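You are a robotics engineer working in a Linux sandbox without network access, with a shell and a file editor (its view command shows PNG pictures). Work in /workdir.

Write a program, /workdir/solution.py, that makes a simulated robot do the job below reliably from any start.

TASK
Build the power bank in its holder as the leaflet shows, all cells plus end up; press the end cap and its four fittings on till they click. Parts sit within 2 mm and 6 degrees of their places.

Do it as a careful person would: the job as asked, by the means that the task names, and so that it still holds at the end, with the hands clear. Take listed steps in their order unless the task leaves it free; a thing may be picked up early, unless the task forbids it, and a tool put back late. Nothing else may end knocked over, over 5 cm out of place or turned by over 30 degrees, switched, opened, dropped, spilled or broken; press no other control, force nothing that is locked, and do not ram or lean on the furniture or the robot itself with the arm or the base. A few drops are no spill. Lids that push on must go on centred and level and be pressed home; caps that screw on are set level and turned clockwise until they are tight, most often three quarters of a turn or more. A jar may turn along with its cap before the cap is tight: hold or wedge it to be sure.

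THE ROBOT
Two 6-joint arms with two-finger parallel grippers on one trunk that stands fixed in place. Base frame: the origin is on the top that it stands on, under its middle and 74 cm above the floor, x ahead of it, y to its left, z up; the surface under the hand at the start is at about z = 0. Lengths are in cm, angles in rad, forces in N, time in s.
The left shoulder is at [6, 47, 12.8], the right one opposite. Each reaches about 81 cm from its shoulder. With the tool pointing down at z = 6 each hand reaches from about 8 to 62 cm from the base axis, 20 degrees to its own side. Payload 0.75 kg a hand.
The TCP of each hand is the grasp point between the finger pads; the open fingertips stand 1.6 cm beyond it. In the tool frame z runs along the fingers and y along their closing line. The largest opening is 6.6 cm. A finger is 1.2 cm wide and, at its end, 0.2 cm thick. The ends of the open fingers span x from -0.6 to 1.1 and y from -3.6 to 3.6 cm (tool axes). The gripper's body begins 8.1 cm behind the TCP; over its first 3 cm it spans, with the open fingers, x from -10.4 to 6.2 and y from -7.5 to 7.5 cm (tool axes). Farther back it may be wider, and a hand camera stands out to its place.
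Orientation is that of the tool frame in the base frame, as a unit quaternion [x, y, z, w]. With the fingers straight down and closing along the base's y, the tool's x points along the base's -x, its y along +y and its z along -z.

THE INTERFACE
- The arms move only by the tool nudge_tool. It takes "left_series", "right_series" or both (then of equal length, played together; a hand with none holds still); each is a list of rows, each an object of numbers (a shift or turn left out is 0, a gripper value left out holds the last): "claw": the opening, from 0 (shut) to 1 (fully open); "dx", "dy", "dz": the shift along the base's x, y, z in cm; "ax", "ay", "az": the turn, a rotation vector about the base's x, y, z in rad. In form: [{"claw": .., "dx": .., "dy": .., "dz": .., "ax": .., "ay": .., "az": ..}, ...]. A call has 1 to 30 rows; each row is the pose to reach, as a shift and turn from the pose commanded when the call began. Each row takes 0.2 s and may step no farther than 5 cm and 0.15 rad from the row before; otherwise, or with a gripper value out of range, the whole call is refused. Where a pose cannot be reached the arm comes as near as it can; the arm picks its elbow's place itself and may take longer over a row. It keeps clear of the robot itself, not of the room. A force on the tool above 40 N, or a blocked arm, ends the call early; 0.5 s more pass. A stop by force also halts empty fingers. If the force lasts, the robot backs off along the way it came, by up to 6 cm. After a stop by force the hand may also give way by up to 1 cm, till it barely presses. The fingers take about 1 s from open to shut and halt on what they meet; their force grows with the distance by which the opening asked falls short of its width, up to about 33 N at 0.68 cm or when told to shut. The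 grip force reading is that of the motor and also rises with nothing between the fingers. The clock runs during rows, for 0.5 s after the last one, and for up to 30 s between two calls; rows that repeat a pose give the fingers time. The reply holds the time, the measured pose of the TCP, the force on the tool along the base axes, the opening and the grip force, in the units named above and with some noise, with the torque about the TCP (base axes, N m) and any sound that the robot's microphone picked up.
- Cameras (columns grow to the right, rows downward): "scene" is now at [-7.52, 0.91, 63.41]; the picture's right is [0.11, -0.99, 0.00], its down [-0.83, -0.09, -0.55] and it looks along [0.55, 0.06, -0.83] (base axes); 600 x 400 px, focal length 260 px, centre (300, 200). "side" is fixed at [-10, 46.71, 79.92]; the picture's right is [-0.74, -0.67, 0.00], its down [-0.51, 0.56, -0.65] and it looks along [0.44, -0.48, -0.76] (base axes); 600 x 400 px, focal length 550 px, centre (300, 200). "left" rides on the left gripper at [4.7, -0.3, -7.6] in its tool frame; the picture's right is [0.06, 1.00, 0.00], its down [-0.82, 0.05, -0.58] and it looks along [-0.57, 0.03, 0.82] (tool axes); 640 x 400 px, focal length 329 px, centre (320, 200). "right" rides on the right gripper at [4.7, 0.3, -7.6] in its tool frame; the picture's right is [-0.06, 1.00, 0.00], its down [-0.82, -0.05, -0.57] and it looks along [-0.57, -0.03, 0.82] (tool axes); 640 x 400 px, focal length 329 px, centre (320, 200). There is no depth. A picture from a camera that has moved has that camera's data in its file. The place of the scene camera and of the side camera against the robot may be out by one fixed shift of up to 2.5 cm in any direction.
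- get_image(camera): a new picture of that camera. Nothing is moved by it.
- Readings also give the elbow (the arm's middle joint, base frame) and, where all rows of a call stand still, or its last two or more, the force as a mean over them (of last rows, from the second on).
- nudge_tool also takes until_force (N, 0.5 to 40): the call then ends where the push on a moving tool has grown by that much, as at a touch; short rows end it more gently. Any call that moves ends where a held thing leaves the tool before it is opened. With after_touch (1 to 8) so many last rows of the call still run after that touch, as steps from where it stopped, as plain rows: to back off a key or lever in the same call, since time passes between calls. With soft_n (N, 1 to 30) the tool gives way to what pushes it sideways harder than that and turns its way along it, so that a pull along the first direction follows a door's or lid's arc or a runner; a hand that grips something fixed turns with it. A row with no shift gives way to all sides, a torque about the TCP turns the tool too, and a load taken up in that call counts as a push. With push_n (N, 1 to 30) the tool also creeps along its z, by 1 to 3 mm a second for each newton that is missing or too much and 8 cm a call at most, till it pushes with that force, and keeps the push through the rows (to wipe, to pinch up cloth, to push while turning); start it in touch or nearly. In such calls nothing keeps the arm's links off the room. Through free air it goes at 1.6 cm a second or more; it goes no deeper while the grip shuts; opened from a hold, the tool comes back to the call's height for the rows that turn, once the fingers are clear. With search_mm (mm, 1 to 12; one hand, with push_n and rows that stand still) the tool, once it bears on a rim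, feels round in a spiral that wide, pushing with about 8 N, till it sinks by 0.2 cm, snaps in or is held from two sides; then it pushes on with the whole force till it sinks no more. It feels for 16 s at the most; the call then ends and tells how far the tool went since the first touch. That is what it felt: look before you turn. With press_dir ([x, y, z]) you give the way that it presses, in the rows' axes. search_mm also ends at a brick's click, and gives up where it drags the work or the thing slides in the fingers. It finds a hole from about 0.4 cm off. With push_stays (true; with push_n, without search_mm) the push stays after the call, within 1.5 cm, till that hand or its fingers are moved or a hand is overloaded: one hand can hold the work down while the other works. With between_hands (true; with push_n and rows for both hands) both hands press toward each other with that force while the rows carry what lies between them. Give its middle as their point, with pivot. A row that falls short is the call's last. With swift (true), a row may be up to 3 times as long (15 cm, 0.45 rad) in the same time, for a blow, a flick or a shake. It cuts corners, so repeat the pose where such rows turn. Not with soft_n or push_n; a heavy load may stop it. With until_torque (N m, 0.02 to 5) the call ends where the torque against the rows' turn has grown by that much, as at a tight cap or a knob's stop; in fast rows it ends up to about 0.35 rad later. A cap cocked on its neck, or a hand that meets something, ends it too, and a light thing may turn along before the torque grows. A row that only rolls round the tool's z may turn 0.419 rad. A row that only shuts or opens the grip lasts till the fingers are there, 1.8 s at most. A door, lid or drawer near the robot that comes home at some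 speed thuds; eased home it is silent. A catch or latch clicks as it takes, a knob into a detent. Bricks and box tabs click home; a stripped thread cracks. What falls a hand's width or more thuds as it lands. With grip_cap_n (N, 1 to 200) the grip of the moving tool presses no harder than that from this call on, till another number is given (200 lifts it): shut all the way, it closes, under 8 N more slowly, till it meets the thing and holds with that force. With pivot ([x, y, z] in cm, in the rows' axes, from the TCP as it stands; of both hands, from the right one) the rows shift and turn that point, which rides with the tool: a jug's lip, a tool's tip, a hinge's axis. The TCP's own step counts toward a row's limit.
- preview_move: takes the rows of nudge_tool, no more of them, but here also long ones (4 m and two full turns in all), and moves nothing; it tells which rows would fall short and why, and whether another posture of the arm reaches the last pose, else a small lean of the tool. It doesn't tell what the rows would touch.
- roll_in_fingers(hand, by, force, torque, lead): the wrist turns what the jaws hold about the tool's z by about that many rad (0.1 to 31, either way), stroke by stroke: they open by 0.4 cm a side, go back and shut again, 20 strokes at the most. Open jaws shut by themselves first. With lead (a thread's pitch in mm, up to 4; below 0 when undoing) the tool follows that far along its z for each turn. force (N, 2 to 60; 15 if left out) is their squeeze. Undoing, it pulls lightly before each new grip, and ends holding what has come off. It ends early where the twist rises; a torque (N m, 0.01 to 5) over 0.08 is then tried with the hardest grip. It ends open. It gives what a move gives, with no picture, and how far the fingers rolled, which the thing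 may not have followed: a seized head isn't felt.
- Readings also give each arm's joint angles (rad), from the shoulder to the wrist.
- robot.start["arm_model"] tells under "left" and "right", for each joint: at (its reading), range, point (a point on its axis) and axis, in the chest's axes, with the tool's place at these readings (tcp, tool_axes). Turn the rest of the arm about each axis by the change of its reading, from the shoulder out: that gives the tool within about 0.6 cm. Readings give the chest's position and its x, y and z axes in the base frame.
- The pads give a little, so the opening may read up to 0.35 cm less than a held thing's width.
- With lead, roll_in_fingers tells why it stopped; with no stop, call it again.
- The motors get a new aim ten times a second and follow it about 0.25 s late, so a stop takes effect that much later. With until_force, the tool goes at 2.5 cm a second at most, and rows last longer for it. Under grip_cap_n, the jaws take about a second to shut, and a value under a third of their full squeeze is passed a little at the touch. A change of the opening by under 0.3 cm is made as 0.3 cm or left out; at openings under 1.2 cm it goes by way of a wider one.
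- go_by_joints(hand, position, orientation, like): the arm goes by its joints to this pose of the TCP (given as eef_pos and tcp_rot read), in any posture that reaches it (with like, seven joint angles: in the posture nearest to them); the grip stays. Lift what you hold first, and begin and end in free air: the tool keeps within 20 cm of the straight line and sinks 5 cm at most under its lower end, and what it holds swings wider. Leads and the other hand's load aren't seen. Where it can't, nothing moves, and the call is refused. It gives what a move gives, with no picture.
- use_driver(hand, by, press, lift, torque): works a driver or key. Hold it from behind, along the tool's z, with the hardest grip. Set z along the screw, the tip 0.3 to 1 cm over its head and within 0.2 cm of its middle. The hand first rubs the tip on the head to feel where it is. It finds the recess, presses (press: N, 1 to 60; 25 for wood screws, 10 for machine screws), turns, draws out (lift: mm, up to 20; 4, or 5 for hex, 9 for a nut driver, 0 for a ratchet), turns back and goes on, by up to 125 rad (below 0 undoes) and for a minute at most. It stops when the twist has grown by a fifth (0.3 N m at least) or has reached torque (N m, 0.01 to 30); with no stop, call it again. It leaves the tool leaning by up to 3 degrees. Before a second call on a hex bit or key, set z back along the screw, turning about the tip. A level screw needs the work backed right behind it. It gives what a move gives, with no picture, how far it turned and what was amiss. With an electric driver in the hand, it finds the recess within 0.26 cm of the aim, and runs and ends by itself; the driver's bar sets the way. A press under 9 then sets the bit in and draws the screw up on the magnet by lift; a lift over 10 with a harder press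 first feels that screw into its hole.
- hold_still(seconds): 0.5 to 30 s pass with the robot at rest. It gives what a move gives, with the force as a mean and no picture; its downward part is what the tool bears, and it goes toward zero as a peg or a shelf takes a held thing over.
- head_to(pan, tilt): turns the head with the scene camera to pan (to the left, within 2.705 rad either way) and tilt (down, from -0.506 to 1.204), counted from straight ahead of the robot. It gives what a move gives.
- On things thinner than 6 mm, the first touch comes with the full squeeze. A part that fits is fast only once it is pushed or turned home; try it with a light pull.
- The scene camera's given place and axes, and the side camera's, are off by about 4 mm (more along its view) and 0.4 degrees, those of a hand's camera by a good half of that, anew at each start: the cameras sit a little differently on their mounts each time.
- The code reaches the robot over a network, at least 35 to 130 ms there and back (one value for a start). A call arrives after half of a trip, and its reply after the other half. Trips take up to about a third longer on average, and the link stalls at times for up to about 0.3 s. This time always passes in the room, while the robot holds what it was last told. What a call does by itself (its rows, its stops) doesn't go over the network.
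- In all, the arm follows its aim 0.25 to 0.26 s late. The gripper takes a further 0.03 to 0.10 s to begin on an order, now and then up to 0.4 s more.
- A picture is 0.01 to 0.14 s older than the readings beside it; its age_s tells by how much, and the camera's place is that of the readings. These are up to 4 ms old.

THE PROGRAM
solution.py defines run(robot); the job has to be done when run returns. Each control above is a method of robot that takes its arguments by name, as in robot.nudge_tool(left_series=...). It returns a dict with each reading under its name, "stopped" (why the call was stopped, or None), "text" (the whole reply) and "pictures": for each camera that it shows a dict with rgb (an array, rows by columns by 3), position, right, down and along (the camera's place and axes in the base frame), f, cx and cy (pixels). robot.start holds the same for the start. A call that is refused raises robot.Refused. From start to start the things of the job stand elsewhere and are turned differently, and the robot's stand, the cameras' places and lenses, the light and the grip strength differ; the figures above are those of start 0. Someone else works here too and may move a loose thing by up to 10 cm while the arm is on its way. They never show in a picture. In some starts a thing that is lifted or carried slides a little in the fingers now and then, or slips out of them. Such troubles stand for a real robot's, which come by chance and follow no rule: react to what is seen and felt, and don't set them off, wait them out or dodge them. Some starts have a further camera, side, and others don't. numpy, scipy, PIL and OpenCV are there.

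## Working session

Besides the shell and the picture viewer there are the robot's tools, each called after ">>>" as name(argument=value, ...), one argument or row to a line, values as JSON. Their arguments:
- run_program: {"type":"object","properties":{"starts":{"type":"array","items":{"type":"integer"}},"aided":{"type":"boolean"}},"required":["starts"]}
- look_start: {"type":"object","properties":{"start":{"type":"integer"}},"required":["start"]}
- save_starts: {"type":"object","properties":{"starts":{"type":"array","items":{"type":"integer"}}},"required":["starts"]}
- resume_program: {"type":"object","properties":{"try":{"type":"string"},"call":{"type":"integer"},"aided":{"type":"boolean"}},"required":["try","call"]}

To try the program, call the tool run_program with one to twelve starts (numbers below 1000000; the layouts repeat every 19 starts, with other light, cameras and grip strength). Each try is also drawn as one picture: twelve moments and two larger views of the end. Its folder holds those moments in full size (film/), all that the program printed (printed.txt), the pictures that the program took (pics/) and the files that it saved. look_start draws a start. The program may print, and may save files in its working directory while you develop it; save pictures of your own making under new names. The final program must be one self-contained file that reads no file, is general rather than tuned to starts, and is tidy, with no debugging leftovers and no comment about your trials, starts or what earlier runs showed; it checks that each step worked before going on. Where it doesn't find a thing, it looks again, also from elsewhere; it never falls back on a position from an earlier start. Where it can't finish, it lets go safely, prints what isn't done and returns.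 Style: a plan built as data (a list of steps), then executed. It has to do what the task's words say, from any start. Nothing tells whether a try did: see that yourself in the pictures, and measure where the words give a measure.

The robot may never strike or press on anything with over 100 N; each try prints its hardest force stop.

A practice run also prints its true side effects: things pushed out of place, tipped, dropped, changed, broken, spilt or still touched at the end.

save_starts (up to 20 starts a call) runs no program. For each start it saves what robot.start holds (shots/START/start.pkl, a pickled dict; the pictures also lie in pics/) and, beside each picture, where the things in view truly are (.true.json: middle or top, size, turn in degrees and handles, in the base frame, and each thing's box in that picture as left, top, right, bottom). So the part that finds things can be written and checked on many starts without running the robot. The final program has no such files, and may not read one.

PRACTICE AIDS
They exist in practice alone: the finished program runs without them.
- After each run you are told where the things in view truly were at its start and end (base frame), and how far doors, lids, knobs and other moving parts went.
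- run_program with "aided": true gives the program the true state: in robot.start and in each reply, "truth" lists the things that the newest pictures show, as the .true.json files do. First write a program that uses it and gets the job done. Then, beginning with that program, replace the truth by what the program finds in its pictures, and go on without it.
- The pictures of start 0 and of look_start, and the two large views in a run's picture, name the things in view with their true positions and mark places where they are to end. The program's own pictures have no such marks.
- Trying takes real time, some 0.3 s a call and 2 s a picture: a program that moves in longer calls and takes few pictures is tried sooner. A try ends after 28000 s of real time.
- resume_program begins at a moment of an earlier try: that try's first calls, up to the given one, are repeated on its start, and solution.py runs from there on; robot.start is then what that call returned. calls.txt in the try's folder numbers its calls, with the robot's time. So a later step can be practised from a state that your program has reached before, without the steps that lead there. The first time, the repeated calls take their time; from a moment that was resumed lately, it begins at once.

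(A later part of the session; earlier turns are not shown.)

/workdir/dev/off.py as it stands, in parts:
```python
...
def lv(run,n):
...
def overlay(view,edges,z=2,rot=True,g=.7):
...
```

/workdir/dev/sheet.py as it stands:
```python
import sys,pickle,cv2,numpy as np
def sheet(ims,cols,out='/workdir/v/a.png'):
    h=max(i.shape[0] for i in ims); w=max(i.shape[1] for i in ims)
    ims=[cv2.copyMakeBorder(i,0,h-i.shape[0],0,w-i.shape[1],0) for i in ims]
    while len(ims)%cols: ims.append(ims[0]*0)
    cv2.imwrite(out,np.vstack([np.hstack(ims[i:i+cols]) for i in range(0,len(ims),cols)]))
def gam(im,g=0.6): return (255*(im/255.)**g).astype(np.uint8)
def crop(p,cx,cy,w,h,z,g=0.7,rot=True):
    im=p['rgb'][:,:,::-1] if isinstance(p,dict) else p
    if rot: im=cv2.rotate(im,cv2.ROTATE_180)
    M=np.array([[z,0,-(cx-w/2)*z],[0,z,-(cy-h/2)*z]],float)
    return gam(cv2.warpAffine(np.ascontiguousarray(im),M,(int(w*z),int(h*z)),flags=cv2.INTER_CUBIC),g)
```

```bash
cd /workdir && cat src/50_arm.py && cat dev/dry.py dev/an49.py dev/fake.py dev/off.py
```

```text
# ---------------------------------------------------------------- the arms

class Trouble(Exception):
    """A step went wrong.  `lost` is the thing, if any, whose place is no longer known."""

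    def __init__(self, what, lost=None):
        super().__init__(what)
        self.lost = lost


class NoWay(Trouble):
    """The arm cannot get there."""


class Chain:
    """The kinematics of one arm, with the errors of its joint readings."""

    JOINTS = [0, 1, 3, 4, 5, 6]
    UNSURE = np.r_[[2.5 * DEG] * 6, [0.6 * DEG] * 4, [0.5] * 3, [0.4 * DEG] * 3]

    def __init__(self, model, chest):
        self.at, self.range, points, axes = (np.array(model[key], float)[self.JOINTS]
                                             for key in ('at', 'range', 'point', 'axis'))
        self.points, self.axes = apply(chest, points), unit(axes) @ chest[:3, :3].T
        self.home = chest @ pose(model['tcp'], Rotation.from_matrix(np.array(model['tool_axes']).T).as_matrix())
        self.shoulder = self.points[1]
        self.errors = np.zeros(len(self.UNSURE))

    def nominal(self, q):
        """The tool's pose, its Jacobian and the places of the joints, if the readings were true."""
        R, t, axes, points = np.eye(3), np.zeros(3), [], []
        for axis, point, angle in zip(self.axes, self.points, q - self.at):
            axes.append(R @ axis)
            points.append(R @ point + t)
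            R = R @ turn(axis * angle)
            t = points[-1] - R @ point
        T, axes, points = pose(t, R) @ self.home, np.array(axes), np.array(points)
        return T, np.vstack([np.cross(axes, T[:3, 3] - points).T, axes.T]), points

    def bent(self, q, errors=None):
        """The same with the errors: offsets of the joints, their sag under gravity and a shift of the whole arm."""
        errors = self.errors if errors is None else errors
        T, J, _ = self.nominal(q)
        lever = (J[2] - 12 * np.cross(J[3:].T, T[:3, 2])[:, 2]) / 50
        T, J, points = self.nominal(q + errors[:6] + np.r_[0, errors[6:10], 0] * lever)
        return step6(errors[10:]) @ T, J, points

    def tool(self, q):
        return self.bent(q)[0]

    def solve(self, T, q, model=None):
        """The joints near q that bring the tool to T, or None."""
        for _ in range(20):
            now, J, _ = (model or self.bent)(q)
            dq = np.linalg.solve(J + 1e-9 * np.eye(6), gap6(now, T))
            size = np.abs(dq).max()
            q = q + dq * min(1.0, 0.5 / max(size, 1e-9))
            if size < 2e-5:
                return q
        return None

    def posture(self, T):
        """The joints for T with the elbow up and the wrist bent down, or None if a joint would be near its end."""
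        wrist = T[:3, 3] - 20 * T[:3, 2] - self.shoulder
        if np.linalg.norm(wrist) > 59.0:
            return None
        q = self.at.copy()
        before = self.points[4] - self.shoulder
        q[0] = wrap(q[0] + (np.arctan2(wrist[1], wrist[0]) - np.arctan2(before[1], before[0])) * self.axes[0, 2])
        q[1:5] = 0.4, 1.1, 0.0, 1.5
        now, J, _ = self.nominal(q)
        spun = now[:3, :3].T @ T[:3, :3]
        q[5] += np.arctan2(spun[1, 0] - spun[0, 1], spun[0, 0] + spun[1, 1]) * np.sign(J[3:, 5] @ now[:3, 2])
        q = self.solve(T, q)
        if q is None:
            return None
        q[5] = wrap(q[5])
        return q if self.usable(q, 0.08) else None

    def usable(self, q, margin):
        """Whether the posture is clear of the joints' ends and of awkward folds, with the elbow over the stand."""
        inside = (q > self.range[:, 0] + margin).all() and (q < self.range[:, 1] - margin).all()
        elbow = abs(self.shoulder[1]) + (8.0 - 30.6 * np.sin(q[1] + 0.2)) * np.sin(q[0]) + 3 * abs(np.cos(q[0]))
        bent = q[2] > 0.25 + 3.5 * margin and q[4] > 0.2 + margin and abs(q[3]) < 1.8 - margin
        return inside and bent and elbow < 58.5 - 6 * margin


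class Arm:
    """Moves one arm.  Friction keeps each joint behind its aim, so the aim is set that far ahead (`slack`)."""

    BAND = np.array([2.2, 14.0, 6.0, 3.5, 7.0, 3.5]) * 1e-3
    GIVE = np.array([0, 5.0, 5.0, 0, 20.0, 0]) * 1e-5  # rad for each N cm

    def __init__(self, robot, side):
        self.robot, self.side = robot, side
        start = robot.start
        chest = pose(start['chest position'], Rotation.from_matrix(np.array(start['chest axes']).T).as_matrix())
        self.chain = Chain(start['arm_model'][side], chest)
        self.slack = np.zeros(6)
        self.held = self.grip = self.settled = None
        self.clicked = False
        self.take(start)
        self.full = self.width
        self.mount = inv(self.read) @ View(start['pictures'][side]).T

    def take(self, reply):
        self.reply = reply
        self.read = pose(reply[self.side + '_eef_pos'], Rotation.from_quat(reply[self.side + '_tcp_rot']).as_matrix())
        q = np.array(reply[self.side + '_joint angles'])[Chain.JOINTS]
        exact = self.chain.solve(self.read, q, self.chain.nominal)
        self.q = q if exact is None else exact
        self.width, self.force = reply[self.side + '_width'], reply[self.side + '_force']
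        if self.held:
            self.held.T = self.T @ self.grip

    @property
    def T(self):
        return self.chain.tool(self.q)

    def bearing(self, point):
        """The direction from the shoulder to the point."""
        return np.arctan2(*(point - self.chain.shoulder)[1::-1])

    def view(self):
        view = View(self.robot.get_image(camera=self.side)['pictures'][self.side], self.T @ self.mount)
        view.hand = Fingers(view, self.mount, self.width)
        return view

    def send(self, rows, width=None):
        """Runs rows of shifts and turns; tells whether they ran to their end."""
        series = [dict(zip(('dx', 'dy', 'dz', 'ax', 'ay', 'az'), map(float, row))) for row in rows]
        if width is not None:
            series = [dict(row, claw=float(np.clip(width / self.full, 0, 1))) for row in series]
        try:
            self.take(self.robot.nudge_tool(**{self.side + '_series': series}))
        except self.robot.Refused as refusal:
            raise NoWay('the %s arm refuses: %s' % (self.side, refusal)) from None
        heard = str(self.reply.get('heard'))
        self.clicked = (self.clicked or 'snap' in heard or 'click' in heard) and 'pop' not in heard
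        if self.reply['stopped']:
            self.slack = np.zeros(6)
        return not self.reply['stopped']

    def jaws(self, width):
        return self.send(np.zeros((2, 6)), width)

    def relax(self):
        """Takes the slack out of the aim, so that the arm does not creep on."""
        row, self.slack = -self.chain.nominal(self.q)[1] @ self.slack, np.zeros(6)
        self.send([row])

    def press(self):
        """Leans straight down, 3 N harder each time, till it clicks; then eases off, but not so far as to pull."""
        J = self.chain.nominal(self.q)[1]
        lean, count = -3 * J[2] * self.GIVE, 0
        while count < 16 and not self.clicked and self.force[2] < 27 and np.linalg.norm(self.force) < 35:
            if not self.send([J @ lean]):
                return
            count += 1
        back = count / 2 if self.clicked else count
        if count and self.send(np.linspace(0, -back * J @ lean, 5)[1:]):
            self.slack = self.slack + (count - back) * lean

    def follow(self, path, width=None, rest=0):
        """Runs through a list of joint angles, and rests for some rows at its end."""
        path = list(path) + [path[-1]] * rest
        for first in range(0, len(path), 28):
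            origin, before, rows = self.chain.tool(self.q + self.slack), path[first - 1] if first else self.q, []
            last = np.zeros(6)
            for q in path[first:first + 28]:
                self.slack = np.where(np.abs(q - before) > 3e-4, np.sign(q - before) * self.BAND, self.slack)
                step = gap6(origin, self.chain.tool(q + self.slack)) - last
                last = last + step / max(1.0, np.linalg.norm(step[:3]) / 4.8, np.linalg.norm(step[3:]) / 0.14)
                rows.append(last)
                before = q
            if not self.send(rows, width):
                return False
        return True

    def error(self, T, point):
        """The shift of a point in the tool's frame, and the turn, that are missing to pose T."""
        return gap6(self.T @ pose(point), T @ pose(point))

    def creep(self, want):
        """A short shift and turn of the tool.  The arm ignores tiny turns, so a turn starts with a wiggle."""
        turning, roll = want[3:].any(), self.T[:3, 2]
        used, J = np.repeat([1, turning], 3), self.chain.nominal(self.q)[1]
        n = int(np.ceil(max(np.linalg.norm(want[:3]) / 0.5, np.linalg.norm(want[3:]) / 0.05, 0.5)))
        shares, wiggle = np.arange(1, n + 1)[:, None] / n, np.zeros((n + turning, 6))
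        if turning:
            shares = np.vstack([shares[:1] / 2, shares])
            wiggle[:-1, 3:] = roll * 0.02
        step = want.copy()
        for _ in range(25):
            rows, slack = shares * step + wiggle, self.slack
            aims = np.linalg.solve(J, rows.T).T
            for change in np.diff(aims, axis=0, prepend=0):
                slack = np.clip(slack + change, -self.BAND, self.BAND)
            step += (want - J @ (aims[-1] - slack + self.slack)) * used
        before = self.q
        if not self.send(rows):
            return False
        went = self.q - before
        self.slack = np.where((np.abs(went) > 4e-3) & (not turning), np.sign(went) * self.BAND, slack)
        return True

    def steer(self, T, point, turning=False, gain=1.0):
        """One short step down that brings a point in the tool's frame to where it is at pose T."""
        want = self.error(T, point) * np.r_[gain, gain, 1, [turning] * 3]
        want[2] = min(want[2], -0.05)
        want[:3] -= np.cross(want[3:], self.T[:3, :3] @ point)
        if not self.creep(want):
            raise Trouble('the hand met something')
        return self.error(T, point)

    def line(self, T, cm=1.0, q=None):
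        """The joint angles along the straight way to T, as far as the arm reaches."""
        path = [self.q if q is None else q]
        start = self.chain.tool(path[0])
        gap = gap6(start, T)
        n = int(np.ceil(max(np.linalg.norm(gap[:3]) / cm, np.linalg.norm(gap[3:]) / 0.07, 0.5)))
        for k in range(1, n + 1):
            q = self.chain.solve(moved(start, gap * k / n), path[-1])
            if q is None or not self.chain.usable(q, 0.02):
                break
            path.append(q)
        return path[1:] or path

    def arc(self, start, goal):
        """The joint angles between two postures, all joints in step, easing in and out."""
        speeds = np.array([self.chain.nominal(q)[1] @ (goal - start) for q in np.linspace(start, goal, 5)])
        n = max(np.linalg.norm(speeds[:, :3], axis=1).max() / 3.0, np.linalg.norm(speeds[:, 3:], axis=1).max() / 0.1)
        steps = np.r_[0.5, np.ones(int(n)), 0.5]
        return [start + (goal - start) * part for part in np.cumsum(steps) / steps.sum()]
"""kinematic dry run: dry.py first last [perturb]"""
exec(open('/workdir/dev/fake.py').read())
import json,time,traceback
NAMES={'purple cell':CELL,'orange cell spacer':SPACER,'contact strip':STRIP,'green charge board':BOARD,'charge gauge':GAUGE,'blue aluminium sleeve':SLEEVE,'white end cap':CAP,'rubber port cover':COVER,'red power button':RED,'yellow torch lens':YELLOW}
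def truth(L):
    out={}
    for f in glob.glob('/workdir/shots/%d/pics/*.true.json'%L):
        for t in json.load(open(f))['things']: out[(t['name'],tuple(t['centre']))]=t
    return list(out.values())
class V: 
    def __init__(s,T): s.T=T; s.pos=T[:3,3]
EV=[]
def follow(self,path,width=None,rest=0):
    self.q=path[-1]; self.width=self.width if width is None else width
    if self.held: self.held.T=self.T@self.grip
    return True
Arm.follow=follow; Arm.view=lambda self: V(self.T@self.mount)
def jaws(self,w): self.width=w
Arm.jaws=jaws
def goto(arm,T,what):
    arm.follow(arm.line(T,0.6))
    if np.linalg.norm(gap6(arm.T,T)[:3])>0.05: EV.append('short:'+what)
class Dry(Builder):
    def locate(s,*a,**k): return 1.
    def settle(s,*a,**k): return 1.
    def track(s,views,view,*a): views.append(view)
    def watch_grip(s,arm): return arm.view()
    def read_poles(s,cell,views):
        return any(unit(v.pos-apply(cell.T,(0,0,e*6.5)))@(cell.T[:3,2]*(2*e-1))>.4 for v in views for e in (0,1))
    def search(s,place=None):
        while s.gone:
            t=s.gone.pop(); s.things.append(t)
    def pick(s,move):
        s.move,arm,thing=move,move.arm,move.thing; T=thing.T@move.hold
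        for at in LOOKS: s.look_at(arm,upright(T),apply(T,PAD),at)
        s.travel(arm,raised(T,3.4),move.span+move.gap); goto(arm,T,'pick'); arm.width=move.span-.15
        arm.held=thing; arm.grip=inv(arm.T)@thing.T; arm.follow(arm.line(raised(arm.T,4),.8))
    def set_down(s,move,goal):
        EV.append('%s(%.0f,%.0f t%.0f)>%s(%.0f,%.0f t%.0f)'%(move.thing.kind.name[:4],*s.was[:2,3],tilt_of(s.was)/DEG,move.arm.side[0],*goal[:2,3],tilt_of(move.turn)/DEG))
        s.travel(move.arm,raised(move.tool_for(goal),2.5)); goto(move.arm,move.tool_for(goal),'set'); s.release(move,1.6)
    def rearrange(s,thing,goal): s.was=thing.T; return super().rearrange(thing,goal)
    def insert(s,move,step): goto(move.arm,s.aim(move,step),'insert'); move.arm.clicked=True
    def inspect(s,move,step):
        T=s.goal(step)@move.turn@move.hold
        for at in LOOKS: s.look_at(move.arm,T,apply(T,PAD),at)
def clear(b,t):
    pts=apply(t.T,t.outline())
    return all(o.distance(pts).min()>0.5 for o in b.things if o is not t and o.kind is not MAT) and in_work_area(pts).all()
def scene(seed,perturb):
    rng=np.random.default_rng(seed); tr=truth(seed%19); b=Dry(Fake(),Counter(x.kind for x in PLAN)); b.gone=[]
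    for a in b.arms: a.chain.errors[:6]=rng.normal(size=6)*1.2*DEG; a.q=a.chain.posture(b.home(a))
    h=np.array([t for t in tr if 'board' in t['name']][0]['centre'])-(9.5,9,0); H=flat(h[0],h[1],.3,-np.pi/2)
    for k,T in ((MAT,flat(h[0]+5.4,h[1]-.3,0,-np.pi/2)),(HOLDER,H),(BASE,raised(H,.8)),(RACK,flat(h[0]-1,h[1]+17.5,.3,-np.pi/2))): b.things.append(Thing(k,T))
    b.one(BASE).built=True
    b.things.append(Thing(LEAFLET,flat(h[0]+29.5,h[1]-4,.3,-np.pi/2)@LEAFLET.rests[0]))
    b.things.append(Thing(WALL,b.one(MAT).T@shift(y=48)))
    def put(k,c,yaw,rest,z=None):
        if z is None: z=.3*(abs(c[0]-b.one(MAT).pos[0])<14 and abs(c[1]-b.one(MAT).pos[1])<34)
        return flat(c[0],c[1],z,yaw)@rest
    for t in tr:
        k=NAMES.get(t['name'])
        if not k: continue
        if k is CELL and t['tilt']>45: T=put(k,t['centre'],t['yaw']*DEG+np.pi*rng.integers(2),k.rests[1])
        else: T=put(k,t['centre'],t['yaw']*DEG,k.rests[0],t['centre'][2]-k.size[2]/2)
        b.things.append(Thing(k,T))
    for k in b.missing():
        while len(b.all(k))<b.wanted[k]:
            t=Thing(k,put(k,(rng.uniform(2,28),rng.uniform(-26,20)),rng.uniform(-3,3),k.rests[0]))
            if clear(b,t): b.things.append(t)
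    for t in b.things[8:]:
        if rng.random()<perturb:
            T=t.T
            for _ in range(100):
                a=rng.uniform(0,7); c=t.middle[:2]*0+apply(T,(0,0,t.kind.size[2]/2))[:2]+rng.uniform(3,10)*np.array([np.cos(a),np.sin(a)])
                t.T=put(t.kind,c,yaw_of(T)+rng.normal()*(.3 if t.kind.turns==1 else 3),t.kind.rests[rng.integers(len(t.kind.rests))])
                if clear(b,t): break
                t.T=T
    return b
def print(*a): EV.append(' '.join(a).replace('; trying again',''))
if __name__=='__main__':
    for seed in range(int(sys.argv[1]),int(sys.argv[2])):
        b=scene(seed,float(sys.argv[3])); EV.clear(); t0=time.time(); res='ok'
        for i,step in enumerate(PLAN):
            try: b.do(step)
            except Trouble as e:
                res='FAIL %d %s '%(i,e)+str([(t.middle.round(1),round(tilt_of(t.T)/DEG),t.T[:2,2].round(1)) for t in b.all(step.kind) if not t.built]); break
        sys.stdout.write('%d L%d %.0fs %s | %s\n'%(seed,seed%19,time.time()-t0,res,'; '.join('%s%s'%(e,' x%d'%n if n>1 else '') for e,n in Counter(EV).items()))); sys.stdout.flush()
exec(open('/workdir/dev/fake.py').read())
b=fake('039_start147/f418.pkl'); v=lv('039_start147',428); b.things=v.things
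for t in b.things: print(t.kind.name,t.middle,'yaw %.0f'%(yaw_of(t.T)/DEG))
c=[t for t in b.all(CELL) if not t.built][0]; goal=b.goal(PLAN[5])
for righting in (True,False):
  for m,bonus in b.shifting_moves(c,righting):
    if m.arm.side=='right': continue
    T=c.T@m.hold; q=m.arm.chain.posture(T); q2=m.arm.chain.posture(raised(T,3.5))
    rooms={} if q is None else {t.kind.name:round(room(m.arm,q,m.span+.7,[t]),2) for t in b.others(c,*b.all(MAT)) if room(m.arm,q,m.span+.7,[t],table=False)<1}
    print(righting,T[:3,2],T[:3,0],q,q2 is not None,rooms,'%.2f'%b.rate(m), len(list(islice(b.spots(m,goal),3))) if b.rate(m)>-np.inf else '')
"""offline Builder from a saved state"""
exec(open('/workdir/dev/off.py').read())
class Fake:
    def __init__(s): s.start=pickle.load(open('/workdir/shots/0/start.pkl','rb'))
def fake(path):
    s=pickle.load(open(glob.glob('/workdir/runs/'+path)[0],'rb')); r=Fake()
    b=Builder(r,Counter(x.kind for x in PLAN)); r.start.update(s['model']); K=kinds()
    for a in b.arms: a.chain=Chain(r.start['arm_model'][a.side],shift(z=12.8))
    for name,size,T,built in [x for x in s['things'] if x[0] in K]:
        t=Thing(K[name],T); t.built=built; b.things.append(t)
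    for a,(e,m,sl,f,h,g) in zip(b.arms,s['arms']):
        a.chain.errors,a.mount=e,m; a.q=a.chain.posture(b.home(a))
    return b
"""offline helpers: exec the src files, load stored views"""
import glob,pickle,sys
sys.path.insert(0,'/workdir/dev')
for _f in sorted(glob.glob('/workdir/src/*.py')): exec(compile(open(_f).read(),_f,'exec'))
from sheet import sheet,crop
np.set_printoptions(precision=2,suppress=True,linewidth=200)
def kinds(): return {k.name:k for k in globals().values() if isinstance(k,Kind)}
def lv(run,n):
    d=pickle.load(open(sorted(glob.glob('/workdir/runs/%s*/v%04d.pkl'%(run,n)),key=len)[0],'rb'))
    rgb=cv2.imdecode(d['png'],1); v=View(dict(rgb=rgb,f=d['f'],cx=rgb.shape[1]/2,cy=rgb.shape[0]/2,right=EX,down=EY,along=EZ,position=(0,0,0)),d['T'])
    if d['side']!='scene': v.hand=Fingers(v,d['mount'],d['width'])
    K=kinds(); th=[]
    for name,size,T,built in d['things']:
        t=Thing(K.get(name) or Kind(name,size,[]),T); t.built=built; th.append(t)
    v.things=th; v.held=None if d['held'] is None else th[d['held']]; v.tool=d['tool']; v.n=n; v.d=d
    return v
def numbers(run): return sorted(int(f[-8:-4]) for f in glob.glob('/workdir/runs/%s*/v*.pkl'%run))
def v6(g): return '%s mm %s deg'%(np.round(g[:3]*10,1),np.round(g[3:]/DEG,1))
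def overlay(view,edges,z=2,rot=True,g=.7):
    im=(np.clip(view.rgb[:,:,::-1],0,1)**g*255).astype(np.uint8); im=cv2.resize(im,None,fx=z,fy=z,interpolation=cv2.INTER_CUBIC)
    for e in edges:
        if not len(e): continue
        e.measure(2.0); uv=e.project()[0]; err=e.misfit()[0]
        for p,r,s in zip(uv,err,e.sure):
            q=(p+.5)*z-.5
            cv2.circle(im,(int(q[0]*16),int(q[1]*16)),16,(0,255,0) if s>0 and abs(r)<.6 else (0,255,255) if s>0 and abs(r)<1.2 else (0,0,255),-1,cv2.LINE_AA,4)
    return cv2.rotate(im,cv2.ROTATE_180) if rot else im
def around(view,im,point,w,h,z=2,rot=True):
    u,v=(view.project(point)+.5)*z
    if rot: u,v=im.shape[1]-u,im.shape[0]-v
    return cv2.getRectSubPix(im,(w,h),(float(u),float(v)))
```

```bash
cd /workdir && cat dev/hooks.py dev/x_r.py dev/x_fail.py dev/x_abort.py dev/ed.py
```

```text
import pickle, time, traceback
np.set_printoptions(precision=2,suppress=True,linewidth=200)
LOG=open('log.txt','w'); MOVES=open('moves.pkl','wb'); PICS=[]; T0=time.time(); NCALL=[0]
def log(*a):
    LOG.write(' '.join(str(x) for x in a)+'\n'); LOG.flush()
def v6(g): return '%s mm %s deg'%(np.round(g[:3]*10,1),np.round(g[3:]/DEG,1))
def draw(view,edges,name):
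    z=2; im=(np.clip(view.rgb[:,:,::-1],0,1)**.7*255).astype(np.uint8); im=cv2.resize(im,None,fx=z,fy=z,interpolation=cv2.INTER_CUBIC)
    for e in edges:
        if not len(e): continue
        e.measure(2.0); uv=e.project()[0]; err=e.misfit()[0]
        for p,r,s in zip(uv,err,e.sure):
            q=(p+.5)*z-.5
            cv2.circle(im,(int(q[0]*16),int(q[1]*16)),16,(0,255,0) if s>0 and abs(r)<.6 else (0,255,255) if s>0 and abs(r)<1.2 else (0,0,255),-1,cv2.LINE_AA,4)
    cv2.imwrite(name,cv2.rotate(im,cv2.ROTATE_180),[1,85])
_send=Arm.send
def send(self,rows,width=None,**how):
    q0=self.q; r=_send(self,rows,width); NCALL[0]+=1; o=self.reply
    pickle.dump((NCALL[0],self.side,np.array(rows),q0,self.q,torques(self),self.chain.bent(q0)[1],o['t'],bool(o['stopped']),how),MOVES); MOVES.flush()
    extra={k:v for k,v in o.items() if not k.startswith(('left','right','chest','head','text','pictures','truth')) and k!='t' and not k.startswith('stops') and v}
    if extra or how: log('   call',NCALL[0],how,extra,'F',o[self.side+'_force'])
    return r
Arm.send=send
_view=Arm.view
LASTPOSE={}; QUIET=[0]; BENCH=[None]; LAST=[None]
def flush(v=None):
    if v is not None: draw(v,v.drawn,'o%04d.jpg'%v.n)
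def view(self):
    v=_view(self); NCALL[0]+=1; v.n=NCALL[0]; v.side=self.side; v.drawn=[]; b=BENCH[0]
    pickle.dump(dict(png=cv2.imencode('.png',np.round(v.rgb*255).astype(np.uint8))[1],T=v.T,f=v.f,mount=self.mount,width=self.width,tool=self.T,side=self.side,
        held=b.things.index(self.held) if self.held else None,things=[(t.kind.name,t.kind.size,t.T,t.built) for t in b.things]),open('v%04d.pkl'%v.n,'wb'))
    return v
Arm.view=view
_init=Bench.__init__
def init(self,robot): _init(self,robot); BENCH[0]=self; START0[0]=robot.start
Bench.__init__=init
_refine=refine
def refine(pairs,*a,**k):
    e=_refine(pairs,*a,**k); v=pairs[-1][0]
    if hasattr(v,'n') and not QUIET[0]: v.drawn=[x for x in v.drawn if not any(x.body is y.body for y in e)]+[x for x in e if x.view is v]
    return e
def torques(a):
    J=a.chain.nominal(a.q)[1]; return J.T@np.r_[np.array(a.reply[a.side+'_force'])/100,a.reply[a.side+'_moment']]
_steer=Arm.steer
def steer(self,T,point,turning=False,gain=1.):
    r=_steer(self,T,point,turning,gain); log('   creep',NCALL[0],'T' if turning else ' ','z %.2f'%T[2,3],'err',v6(-r),'F',self.reply[self.side+'_force']); return r
Arm.steer=steer
_locate=Bench.locate
def locate(self,views,things,*a,**k):
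    T=things[0].T; r=_locate(self,views,things,*a,**k)
    if QUIET[0]: return r
    flush(views[-1]); LASTPOSE[id(things[0])]=things[0].T
    log('  locate',views[-1].n,things[0].kind.name,'agree %.2f'%r,'moved',v6(gap6(T,things[0].T)),'at',things[0].pos,'tilt %.1f'%(tilt_of(things[0].T)/DEG)); return r
Bench.locate=locate
_cg=Builder.check_grip
def check_grip(self,arm,view,*a,**k):
    g=arm.grip; r=None
    try: r=_cg(self,arm,view,*a,**k)
    finally:
        e=Edges(view,arm.held,self.things); view.drawn=[x for x in view.drawn if x.body is not arm.held]+[e]; flush(view)
        log('  grip',view.n,r,'agree %.2f'%e.agreement(),'moved',v6(gap6(np.eye(4),pose(-PAD)@arm.grip@inv(g)@pose(PAD))),'w',arm.width)
    return r
Builder.check_grip=check_grip
KINDS={k.name:k for k in (MAT,WALL,LEAFLET,RACK,HOLDER,BASE,CELL,SPACER,STRIP,BOARD,GAUGE,SLEEVE,CAP,RED,YELLOW,COVER)}
def save(b,name,**more):
    al=b.others(UNSEEN)
    pickle.dump(dict(things=[(t.kind.name,t.kind.size,t.T,t.built) for t in al[2:]],
        arms=[(a.chain.errors,a.mount,a.slack,a.full,al.index(a.held) if a.held else None,a.grip) for a in b.arms],
        model={k:START0[0][k] for k in ('arm_model',)},n=NCALL[0],head=b.head,**more),open(name,'wb'))
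    log('SAVED',name,'call',NCALL[0])
START0=[None]
def restore(robot,cls=None):
    import base64
    s=pickle.loads(base64.b64decode(STATE)); st=robot.start
    for k,v in s['model'].items(): st[k]=v
    pics=st.setdefault('pictures',{})
    n=0
    for side in ('left','right'):
        if side not in pics: pics[side]=robot.get_image(camera=side)['pictures'][side]; n+=1
    START0[0]=st
    b=Builder(robot,Counter(x.kind for x in PLAN)); NCALL[0]=s['n']+n; b.head=s['head']
    for name,size,T,built in s['things']:
        t=Thing(KINDS.get(name) or Kind(name,size,[]),T); t.built=built and name!='holder'; b.things.append(t)
    for a,(e,m,sl,f,h,g) in zip(b.arms,s['arms']):
        a.chain.errors,a.mount,a.slack,a.full,a.grip=e,m,sl,f,g; a.held=None if h is None else b.things[h]
    return b,s

def wrap_method(cls,name):
    def deco(f):
        old=getattr(cls,name); static=isinstance(cls.__dict__[name],staticmethod)
        new=lambda *a,**k: f(old,*a,**k)
        setattr(cls,name,staticmethod(new) if static else new)
    return deco
@wrap_method(Finder,'identify')
def _(old,self,views,kinds,near=None):
    QUIET[0]+=1
    try: r=old(self,views,kinds,near)
    finally: QUIET[0]-=1
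    if r:
        t=self.things[-1]; es=[Edges(v,t,self.things) for v in views]
        log('  FOUND',t.kind.name,t.middle,'z %.2f tilt %.0f yaw %.0f'%(t.pos[2],tilt_of(t.T)/DEG,yaw_of(t.T)/DEG),['%.2f'%e.agreement() for e in es])
        for v,e in zip(views,es):
            if hasattr(v,'n'): v.drawn.append(e); flush(v)
    return r
@wrap_method(Finder,'take_stock')
def _(old,self,views,point):
    log('EXAMINE',point,views[0].side,[v.n for v in views]); before=list(self.things); [flush(v) for v in views]; old(self,views,point)
    for t in before:
        if t not in self.things: log('  DROPPED',t.kind.name,t.middle)
@wrap_method(Finder,'overview')
def _(old,self):
    v=old(self); NCALL[0]+=1; pickle.dump(dict(png=cv2.imencode('.png',np.round(v.rgb*255).astype(np.uint8))[1],T=v.T,f=v.f,side='scene',held=None,tool=None,
        things=[(t.kind.name,t.kind.size,t.T,t.built) for t in self.things]),open('v%04d.pkl'%NCALL[0],'wb')); log('OVERVIEW',NCALL[0]); return v
@wrap_method(Finder,'find_fixtures')
def _(old,self):
    NCALL[0]+=1; old(self); log('CALIBRATED',self.one(HOLDER).pos,'head',v6(log6(self.head)),[a.chain.errors[:6]/DEG for a in self.arms],'time %.0f'%(time.time()-T0)); save(self,'cal.pkl')
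@wrap_method(Finder,'read_poles')
def _(old,self,cell,views):
    log('  POLES',[v.n for v in views],'tilt %.0f'%(tilt_of(cell.T)/DEG),[[m and round(float(m),2) for m in (plus_mark(v,cell,e,self.things) for v in views)] for e in (1,0)]); return old(self,cell,views)
@wrap_method(Builder,'sink')
def _(old,arm,T,point,depth,**k):
    e0=-arm.error(T,point); r=old(arm,T,point,depth,**k); log('  SINK',NCALL[0],'from',v6(e0),'rests %.2f owed %.2f'%r,'now',v6(-arm.error(T,point))); return r
@wrap_method(Arm,'press')
def _(old,self):
    T=self.T; n=NCALL[0]; old(self); log('  PRESS',NCALL[0]-n-1,'steps, clicked',self.clicked,v6(gap6(T,self.T)))
@wrap_method(Arm,'jaws')
def _(old,self,w):
    T=self.T; old(self,w); log('  jaws',v6(gap6(T,self.T)),'w',self.width)
@wrap_method(Builder,'pick')
def _(old,self,m):
    T=m.thing.T@m.hold; log(' PICK',NCALL[0],m.thing.kind.name,m.arm.side,m.thing.middle,'tilt %.0f'%(tilt_of(m.thing.T)/DEG),'gap',m.gap,'tool z',T[:3,2]); old(self,m); log('  tips in part',apply(inv(m.arm.grip),TIPS)[:,2])
@wrap_method(Builder,'set_down')
def _(old,self,m,goal):
    log(' SETDOWN',NCALL[0],m.thing.kind.name,goal[:3,3]); old(self,m,goal)
@wrap_method(Builder,'inspect')
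def _(old,self,m,step):
    ok=False
    try: old(self,m,step); ok=True
    finally: log('RESULT',step.kind.name,ok,v6(log6(inv(self.goal(step)@m.turn)@LASTPOSE[id(m.thing)])) if id(m.thing) in LASTPOSE else '')
@wrap_method(Builder,'push_home')
def _(old,self,m,step):
    log(' PUSHHOME',NCALL[0]); old(self,m,step)
@wrap_method(Builder,'correct_range')
def _(old,arm,lower):
    log('  RANGE %.2f'%lower); old(arm,lower)
@wrap_method(Bench,'track')
def _(old,self,views,view,*a):
    old(self,views,view,*a)
    if view not in views: log('  UNUSED',view.n)
@wrap_method(Builder,'do')
def _(old,self,step):
    i=[k for k,x in enumerate(PLAN) if x is step][0]; log('STEP',i,step.kind.name,NCALL[0],'time %.0f cpu %.0f'%(time.time()-T0,time.process_time()))
    try: r=old(self,step)
    except Exception as e:
        log(traceback.format_exc())
        raise e if isinstance(e,Trouble) else Trouble('CRASH %r'%e)
    save(self,'s%d.pkl'%i,step=i); return r
@wrap_method(Finder,'search')
def _(old,self,*a):
    n=NCALL[0]; old(self,*a)
    if NCALL[0]>n+2: log('SEARCHED time %.0f cpu %.0f'%(time.time()-T0,time.process_time())); save(self,'f%d.pkl'%NCALL[0],step=sum(t.built for t in self.things)-2)
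_print=print
def print(*a):
    _print(*a); log('PRINT',NCALL[0],*a)
def run(robot):
    b,s=restore(robot)
    try:
        for step in PLAN[s.get('step',-1)+1:LAST]: b.do(step)
        print('done')
    except Exception as e:
        log(traceback.format_exc()); print('failed',e)
LAST=None
FAILED=[]
@wrap_method(Builder,'inspect')
def _(old,self,m,step):
    old(self,m,step)
    if not step.click and not any(s is step for s in FAILED):
        FAILED.append(step); raise Trouble('forced doubt about the %s'%step.kind.name)
LAST=12
@wrap_method(Finder,'overview')
def _(old,self):
    raise RuntimeError('search went to the overview')
def sub(f,a,b):
    s=open(f).read(); assert s.count(a)==1,(f,s.count(a),a); open(f,'w').write(s.replace(a,b))
def tail(f,a,b):
    s=open(f).read(); assert s.count(a)==1,(f,s.count(a),a); open(f,'w').write(s[:s.index(a)]+b)
def between(f,a,z,b):
    s=open(f).read(); assert s.count(a)==1,(f,s.count(a),a); i=s.index(a); j=s.index(z,i+len(a)); open(f,'w').write(s[:i]+b+s[j:])
```

```bash
cd /workdir && ls runs/039_start148 | tr '\n' ' ' | cut -c1-600; echo; grep -v "creep\|locate\|stops so far" runs/039_start148/log.txt | cut -c1-170 | sed -n '/STEP 8/,+16p'; cat > dev/an50.py <<'E'
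exec(open('/workdir/dev/off.py').read())
ims=[]
for n in (596,598,612,614):
    v=lv('039_start148',n); im=overlay(v,[],z=1); ims.append(im)
cv2.imwrite('/workdir/v/an50.png',np.vstack([np.hstack(ims[:2]),np.hstack(ims[2:])]))
E
python3 dev/an50.py
```

```text
cal.pkl calls.txt f116.pkl f424.pkl film film.png log.txt moves.pkl o0047.jpg o0049.jpg o0051.jpg o0053.jpg o0055.jpg o0057.jpg o0059.jpg o0061.jpg o0063.jpg o0065.jpg o0067.jpg o0069.jpg o0071.jpg o0073.jpg o0075.jpg o0077.jpg o0080.jpg o0082.jpg o0084.jpg o0086.jpg o0088.jpg o0090.jpg o0092.jpg o0094.jpg o0096.jpg o0098.jpg o0100.jpg o0102.jpg o0105.jpg o0107.jpg o0110.jpg o0112.jpg o0114.jpg o0116.jpg o0118.jpg o0120.jpg o0123.jpg o0131.jpg o0133.jpg o0135.jpg o0138.jpg o0167.jpg o0169.jpg o0172.jpg o0174.jpg o0177.jpg o0185.jpg o0187.jpg o0189.jpg o0192.jpg o0220.jpg o0222.jpg o0224.jpg o0

STEP 8 board 578 time 662 cpu 66
 PICK 578 board left [39.81  8.    1.44] tilt 0 gap 1.4 tool z [ 0.01 -0.1  -0.99]
  jaws [ 0.1 -0.2  0.2] mm [-0.   0.   0.1] deg w 1.89
  grip 593 True agree 0.88 moved [-0.2  0.1  0.7] mm [-0.2 -0.7  0.4] deg w 1.89
  tips in part [-0.07  0.02]
   call 594 {} {'stopped': 'stopped in row 6 (left hand): the held thing left the tool; the commanded pose is now the measured one', 'stopped in row 6 (left hand)': 'the 
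PRINT 594 the left arm was stopped: stopped in row 6 (left hand): the held thing left the tool; the commanded pose is now the measured one; trying again
EXAMINE [34.33  2.68  1.  ] left [596, 598]
OVERVIEW 600
EXAMINE [37.88  7.9   1.  ] left [602, 604]
EXAMINE [38.   -1.06  1.  ] right [607, 609]
EXAMINE [38.35  3.6   1.  ] left [612, 614]
EXAMINE [34.21 10.94  1.  ] left [616, 618]
EXAMINE [28.91 10.85  1.  ] left [620, 622]
EXAMINE [25.34 12.69  1.  ] left [624, 626]
EXAMINE [25.24 19.97  1.  ] left [628, 630]
EXAMINE [28.03 22.87  1.  ] left [632, 634]
```

View /workdir/v/an50.png

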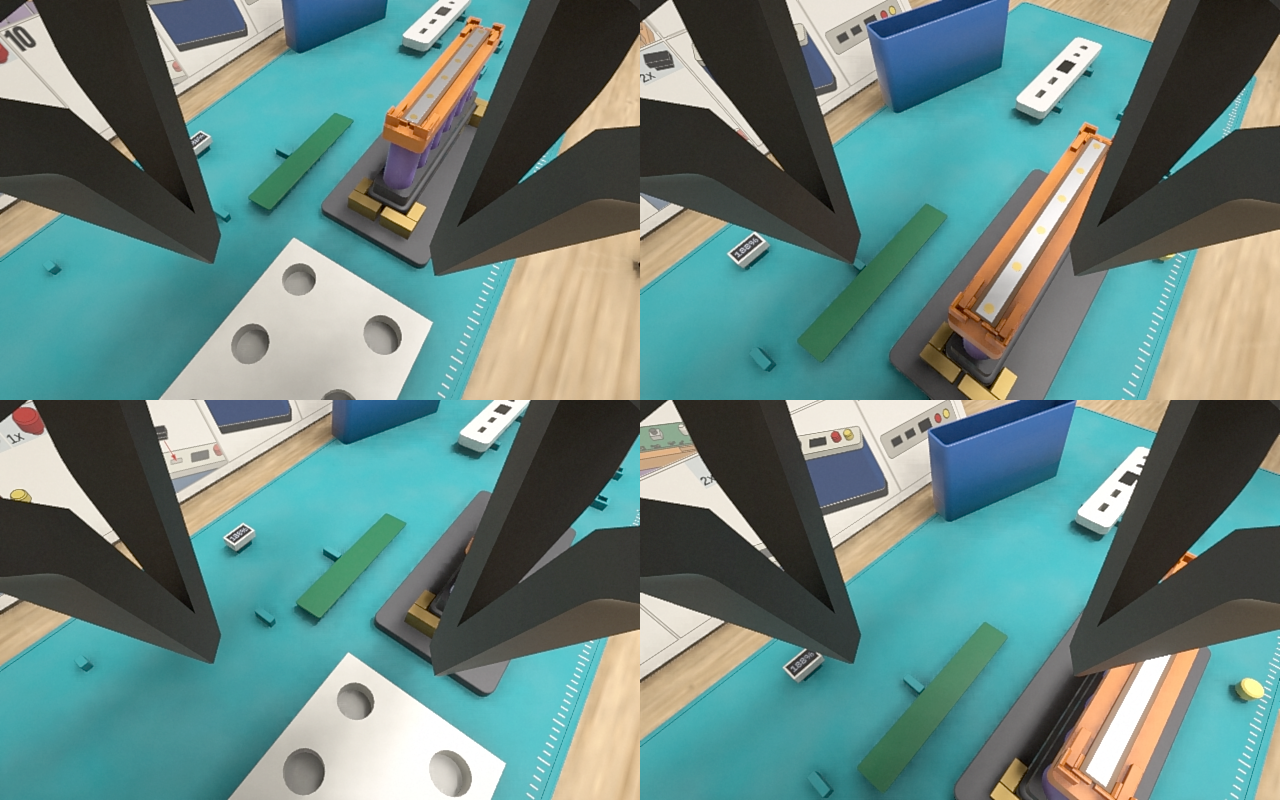

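```bash
cd /workdir && export OMP_NUM_THREADS=1 OPENBLAS_NUM_THREADS=1 && (timeout 550 python3 dev/dry.py 1000 1040 0.4 > v/dryA1.txt 2>&1 &  timeout 550 python3 dev/dry.py 1040 1080 0.4 > v/dryA2.txt 2>&1; wait); cat v/dryA1.txt v/dryA2.txt | wc -l; grep -h FAIL v/dryA1.txt v/dryA2.txt | cut -c1-330; head -3 v/dryA1.txt | cut -c1-300
```

```text
80
1013 L6 5s FAIL 5 too many tries have failed [(array([23.2, 12.4,  1.2]), 90, array([-0.,  1.]))] | there is no way to grip the cell x8
1028 L2 4s FAIL 5 too many tries have failed [(array([57.7, 21.2,  0.9]), 90, array([-0.8, -0.6]))] | cell(36,22 t90)>l(41,36 t0); cell(15,15 t90)>l(14,12 t0); there is no way to grip the cell x8
1030 L4 8s FAIL 5 too many tries have failed [(array([25.7, 16.8,  1.2]), 90, array([ 0.1, -1. ]))] | cell(25,24 t90)>l(41,36 t0); there is no way to grip the cell x8
1033 L7 7s FAIL 5 too many tries have failed [(array([36.9, 18.3,  1.2]), 90, array([-0.2,  1. ]))] | there is no way to grip the cell x8
1049 L4 9s FAIL 5 too many tries have failed [(array([7.1, 1.2, 0.9]), 90, array([-0.5,  0.9]))] | there is no way to grip the cell x8
1000 L12 13s ok | cell(23,8 t90)>r(14,-12 t0); cell(38,16 t90)>l(41,39 t90); cell(43,36 t90)>l(41,36 t0); red (15,6 t180)>l(14,12 t90); red (14,12 t90)>r(14,-12 t0); port(22,1 t65)>r(14,-12 t0); port(30,-27 t66)>r(14,-12 t0)
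1001 L13 10s ok | cell(24,19 t90)>l(14,12 t0); cell(43,16 t90)>l(41,42 t0); port(20,-1 t66)>r(14,-12 t66); port(14,-12 t66)>r(14,-12 t0); port(12,-24 t90)>r(14,-12 t0)
1002 L14 8s ok | cell(44,33 t90)>l(41,45 t0); cell(13,10 t90)>l(14,9 t0); yell(8,13 t65)>l(11,6 t0); port(23,-5 t0)>r(14,-12 t0); port(34,-23 t90)>r(14,-12 t0)
```

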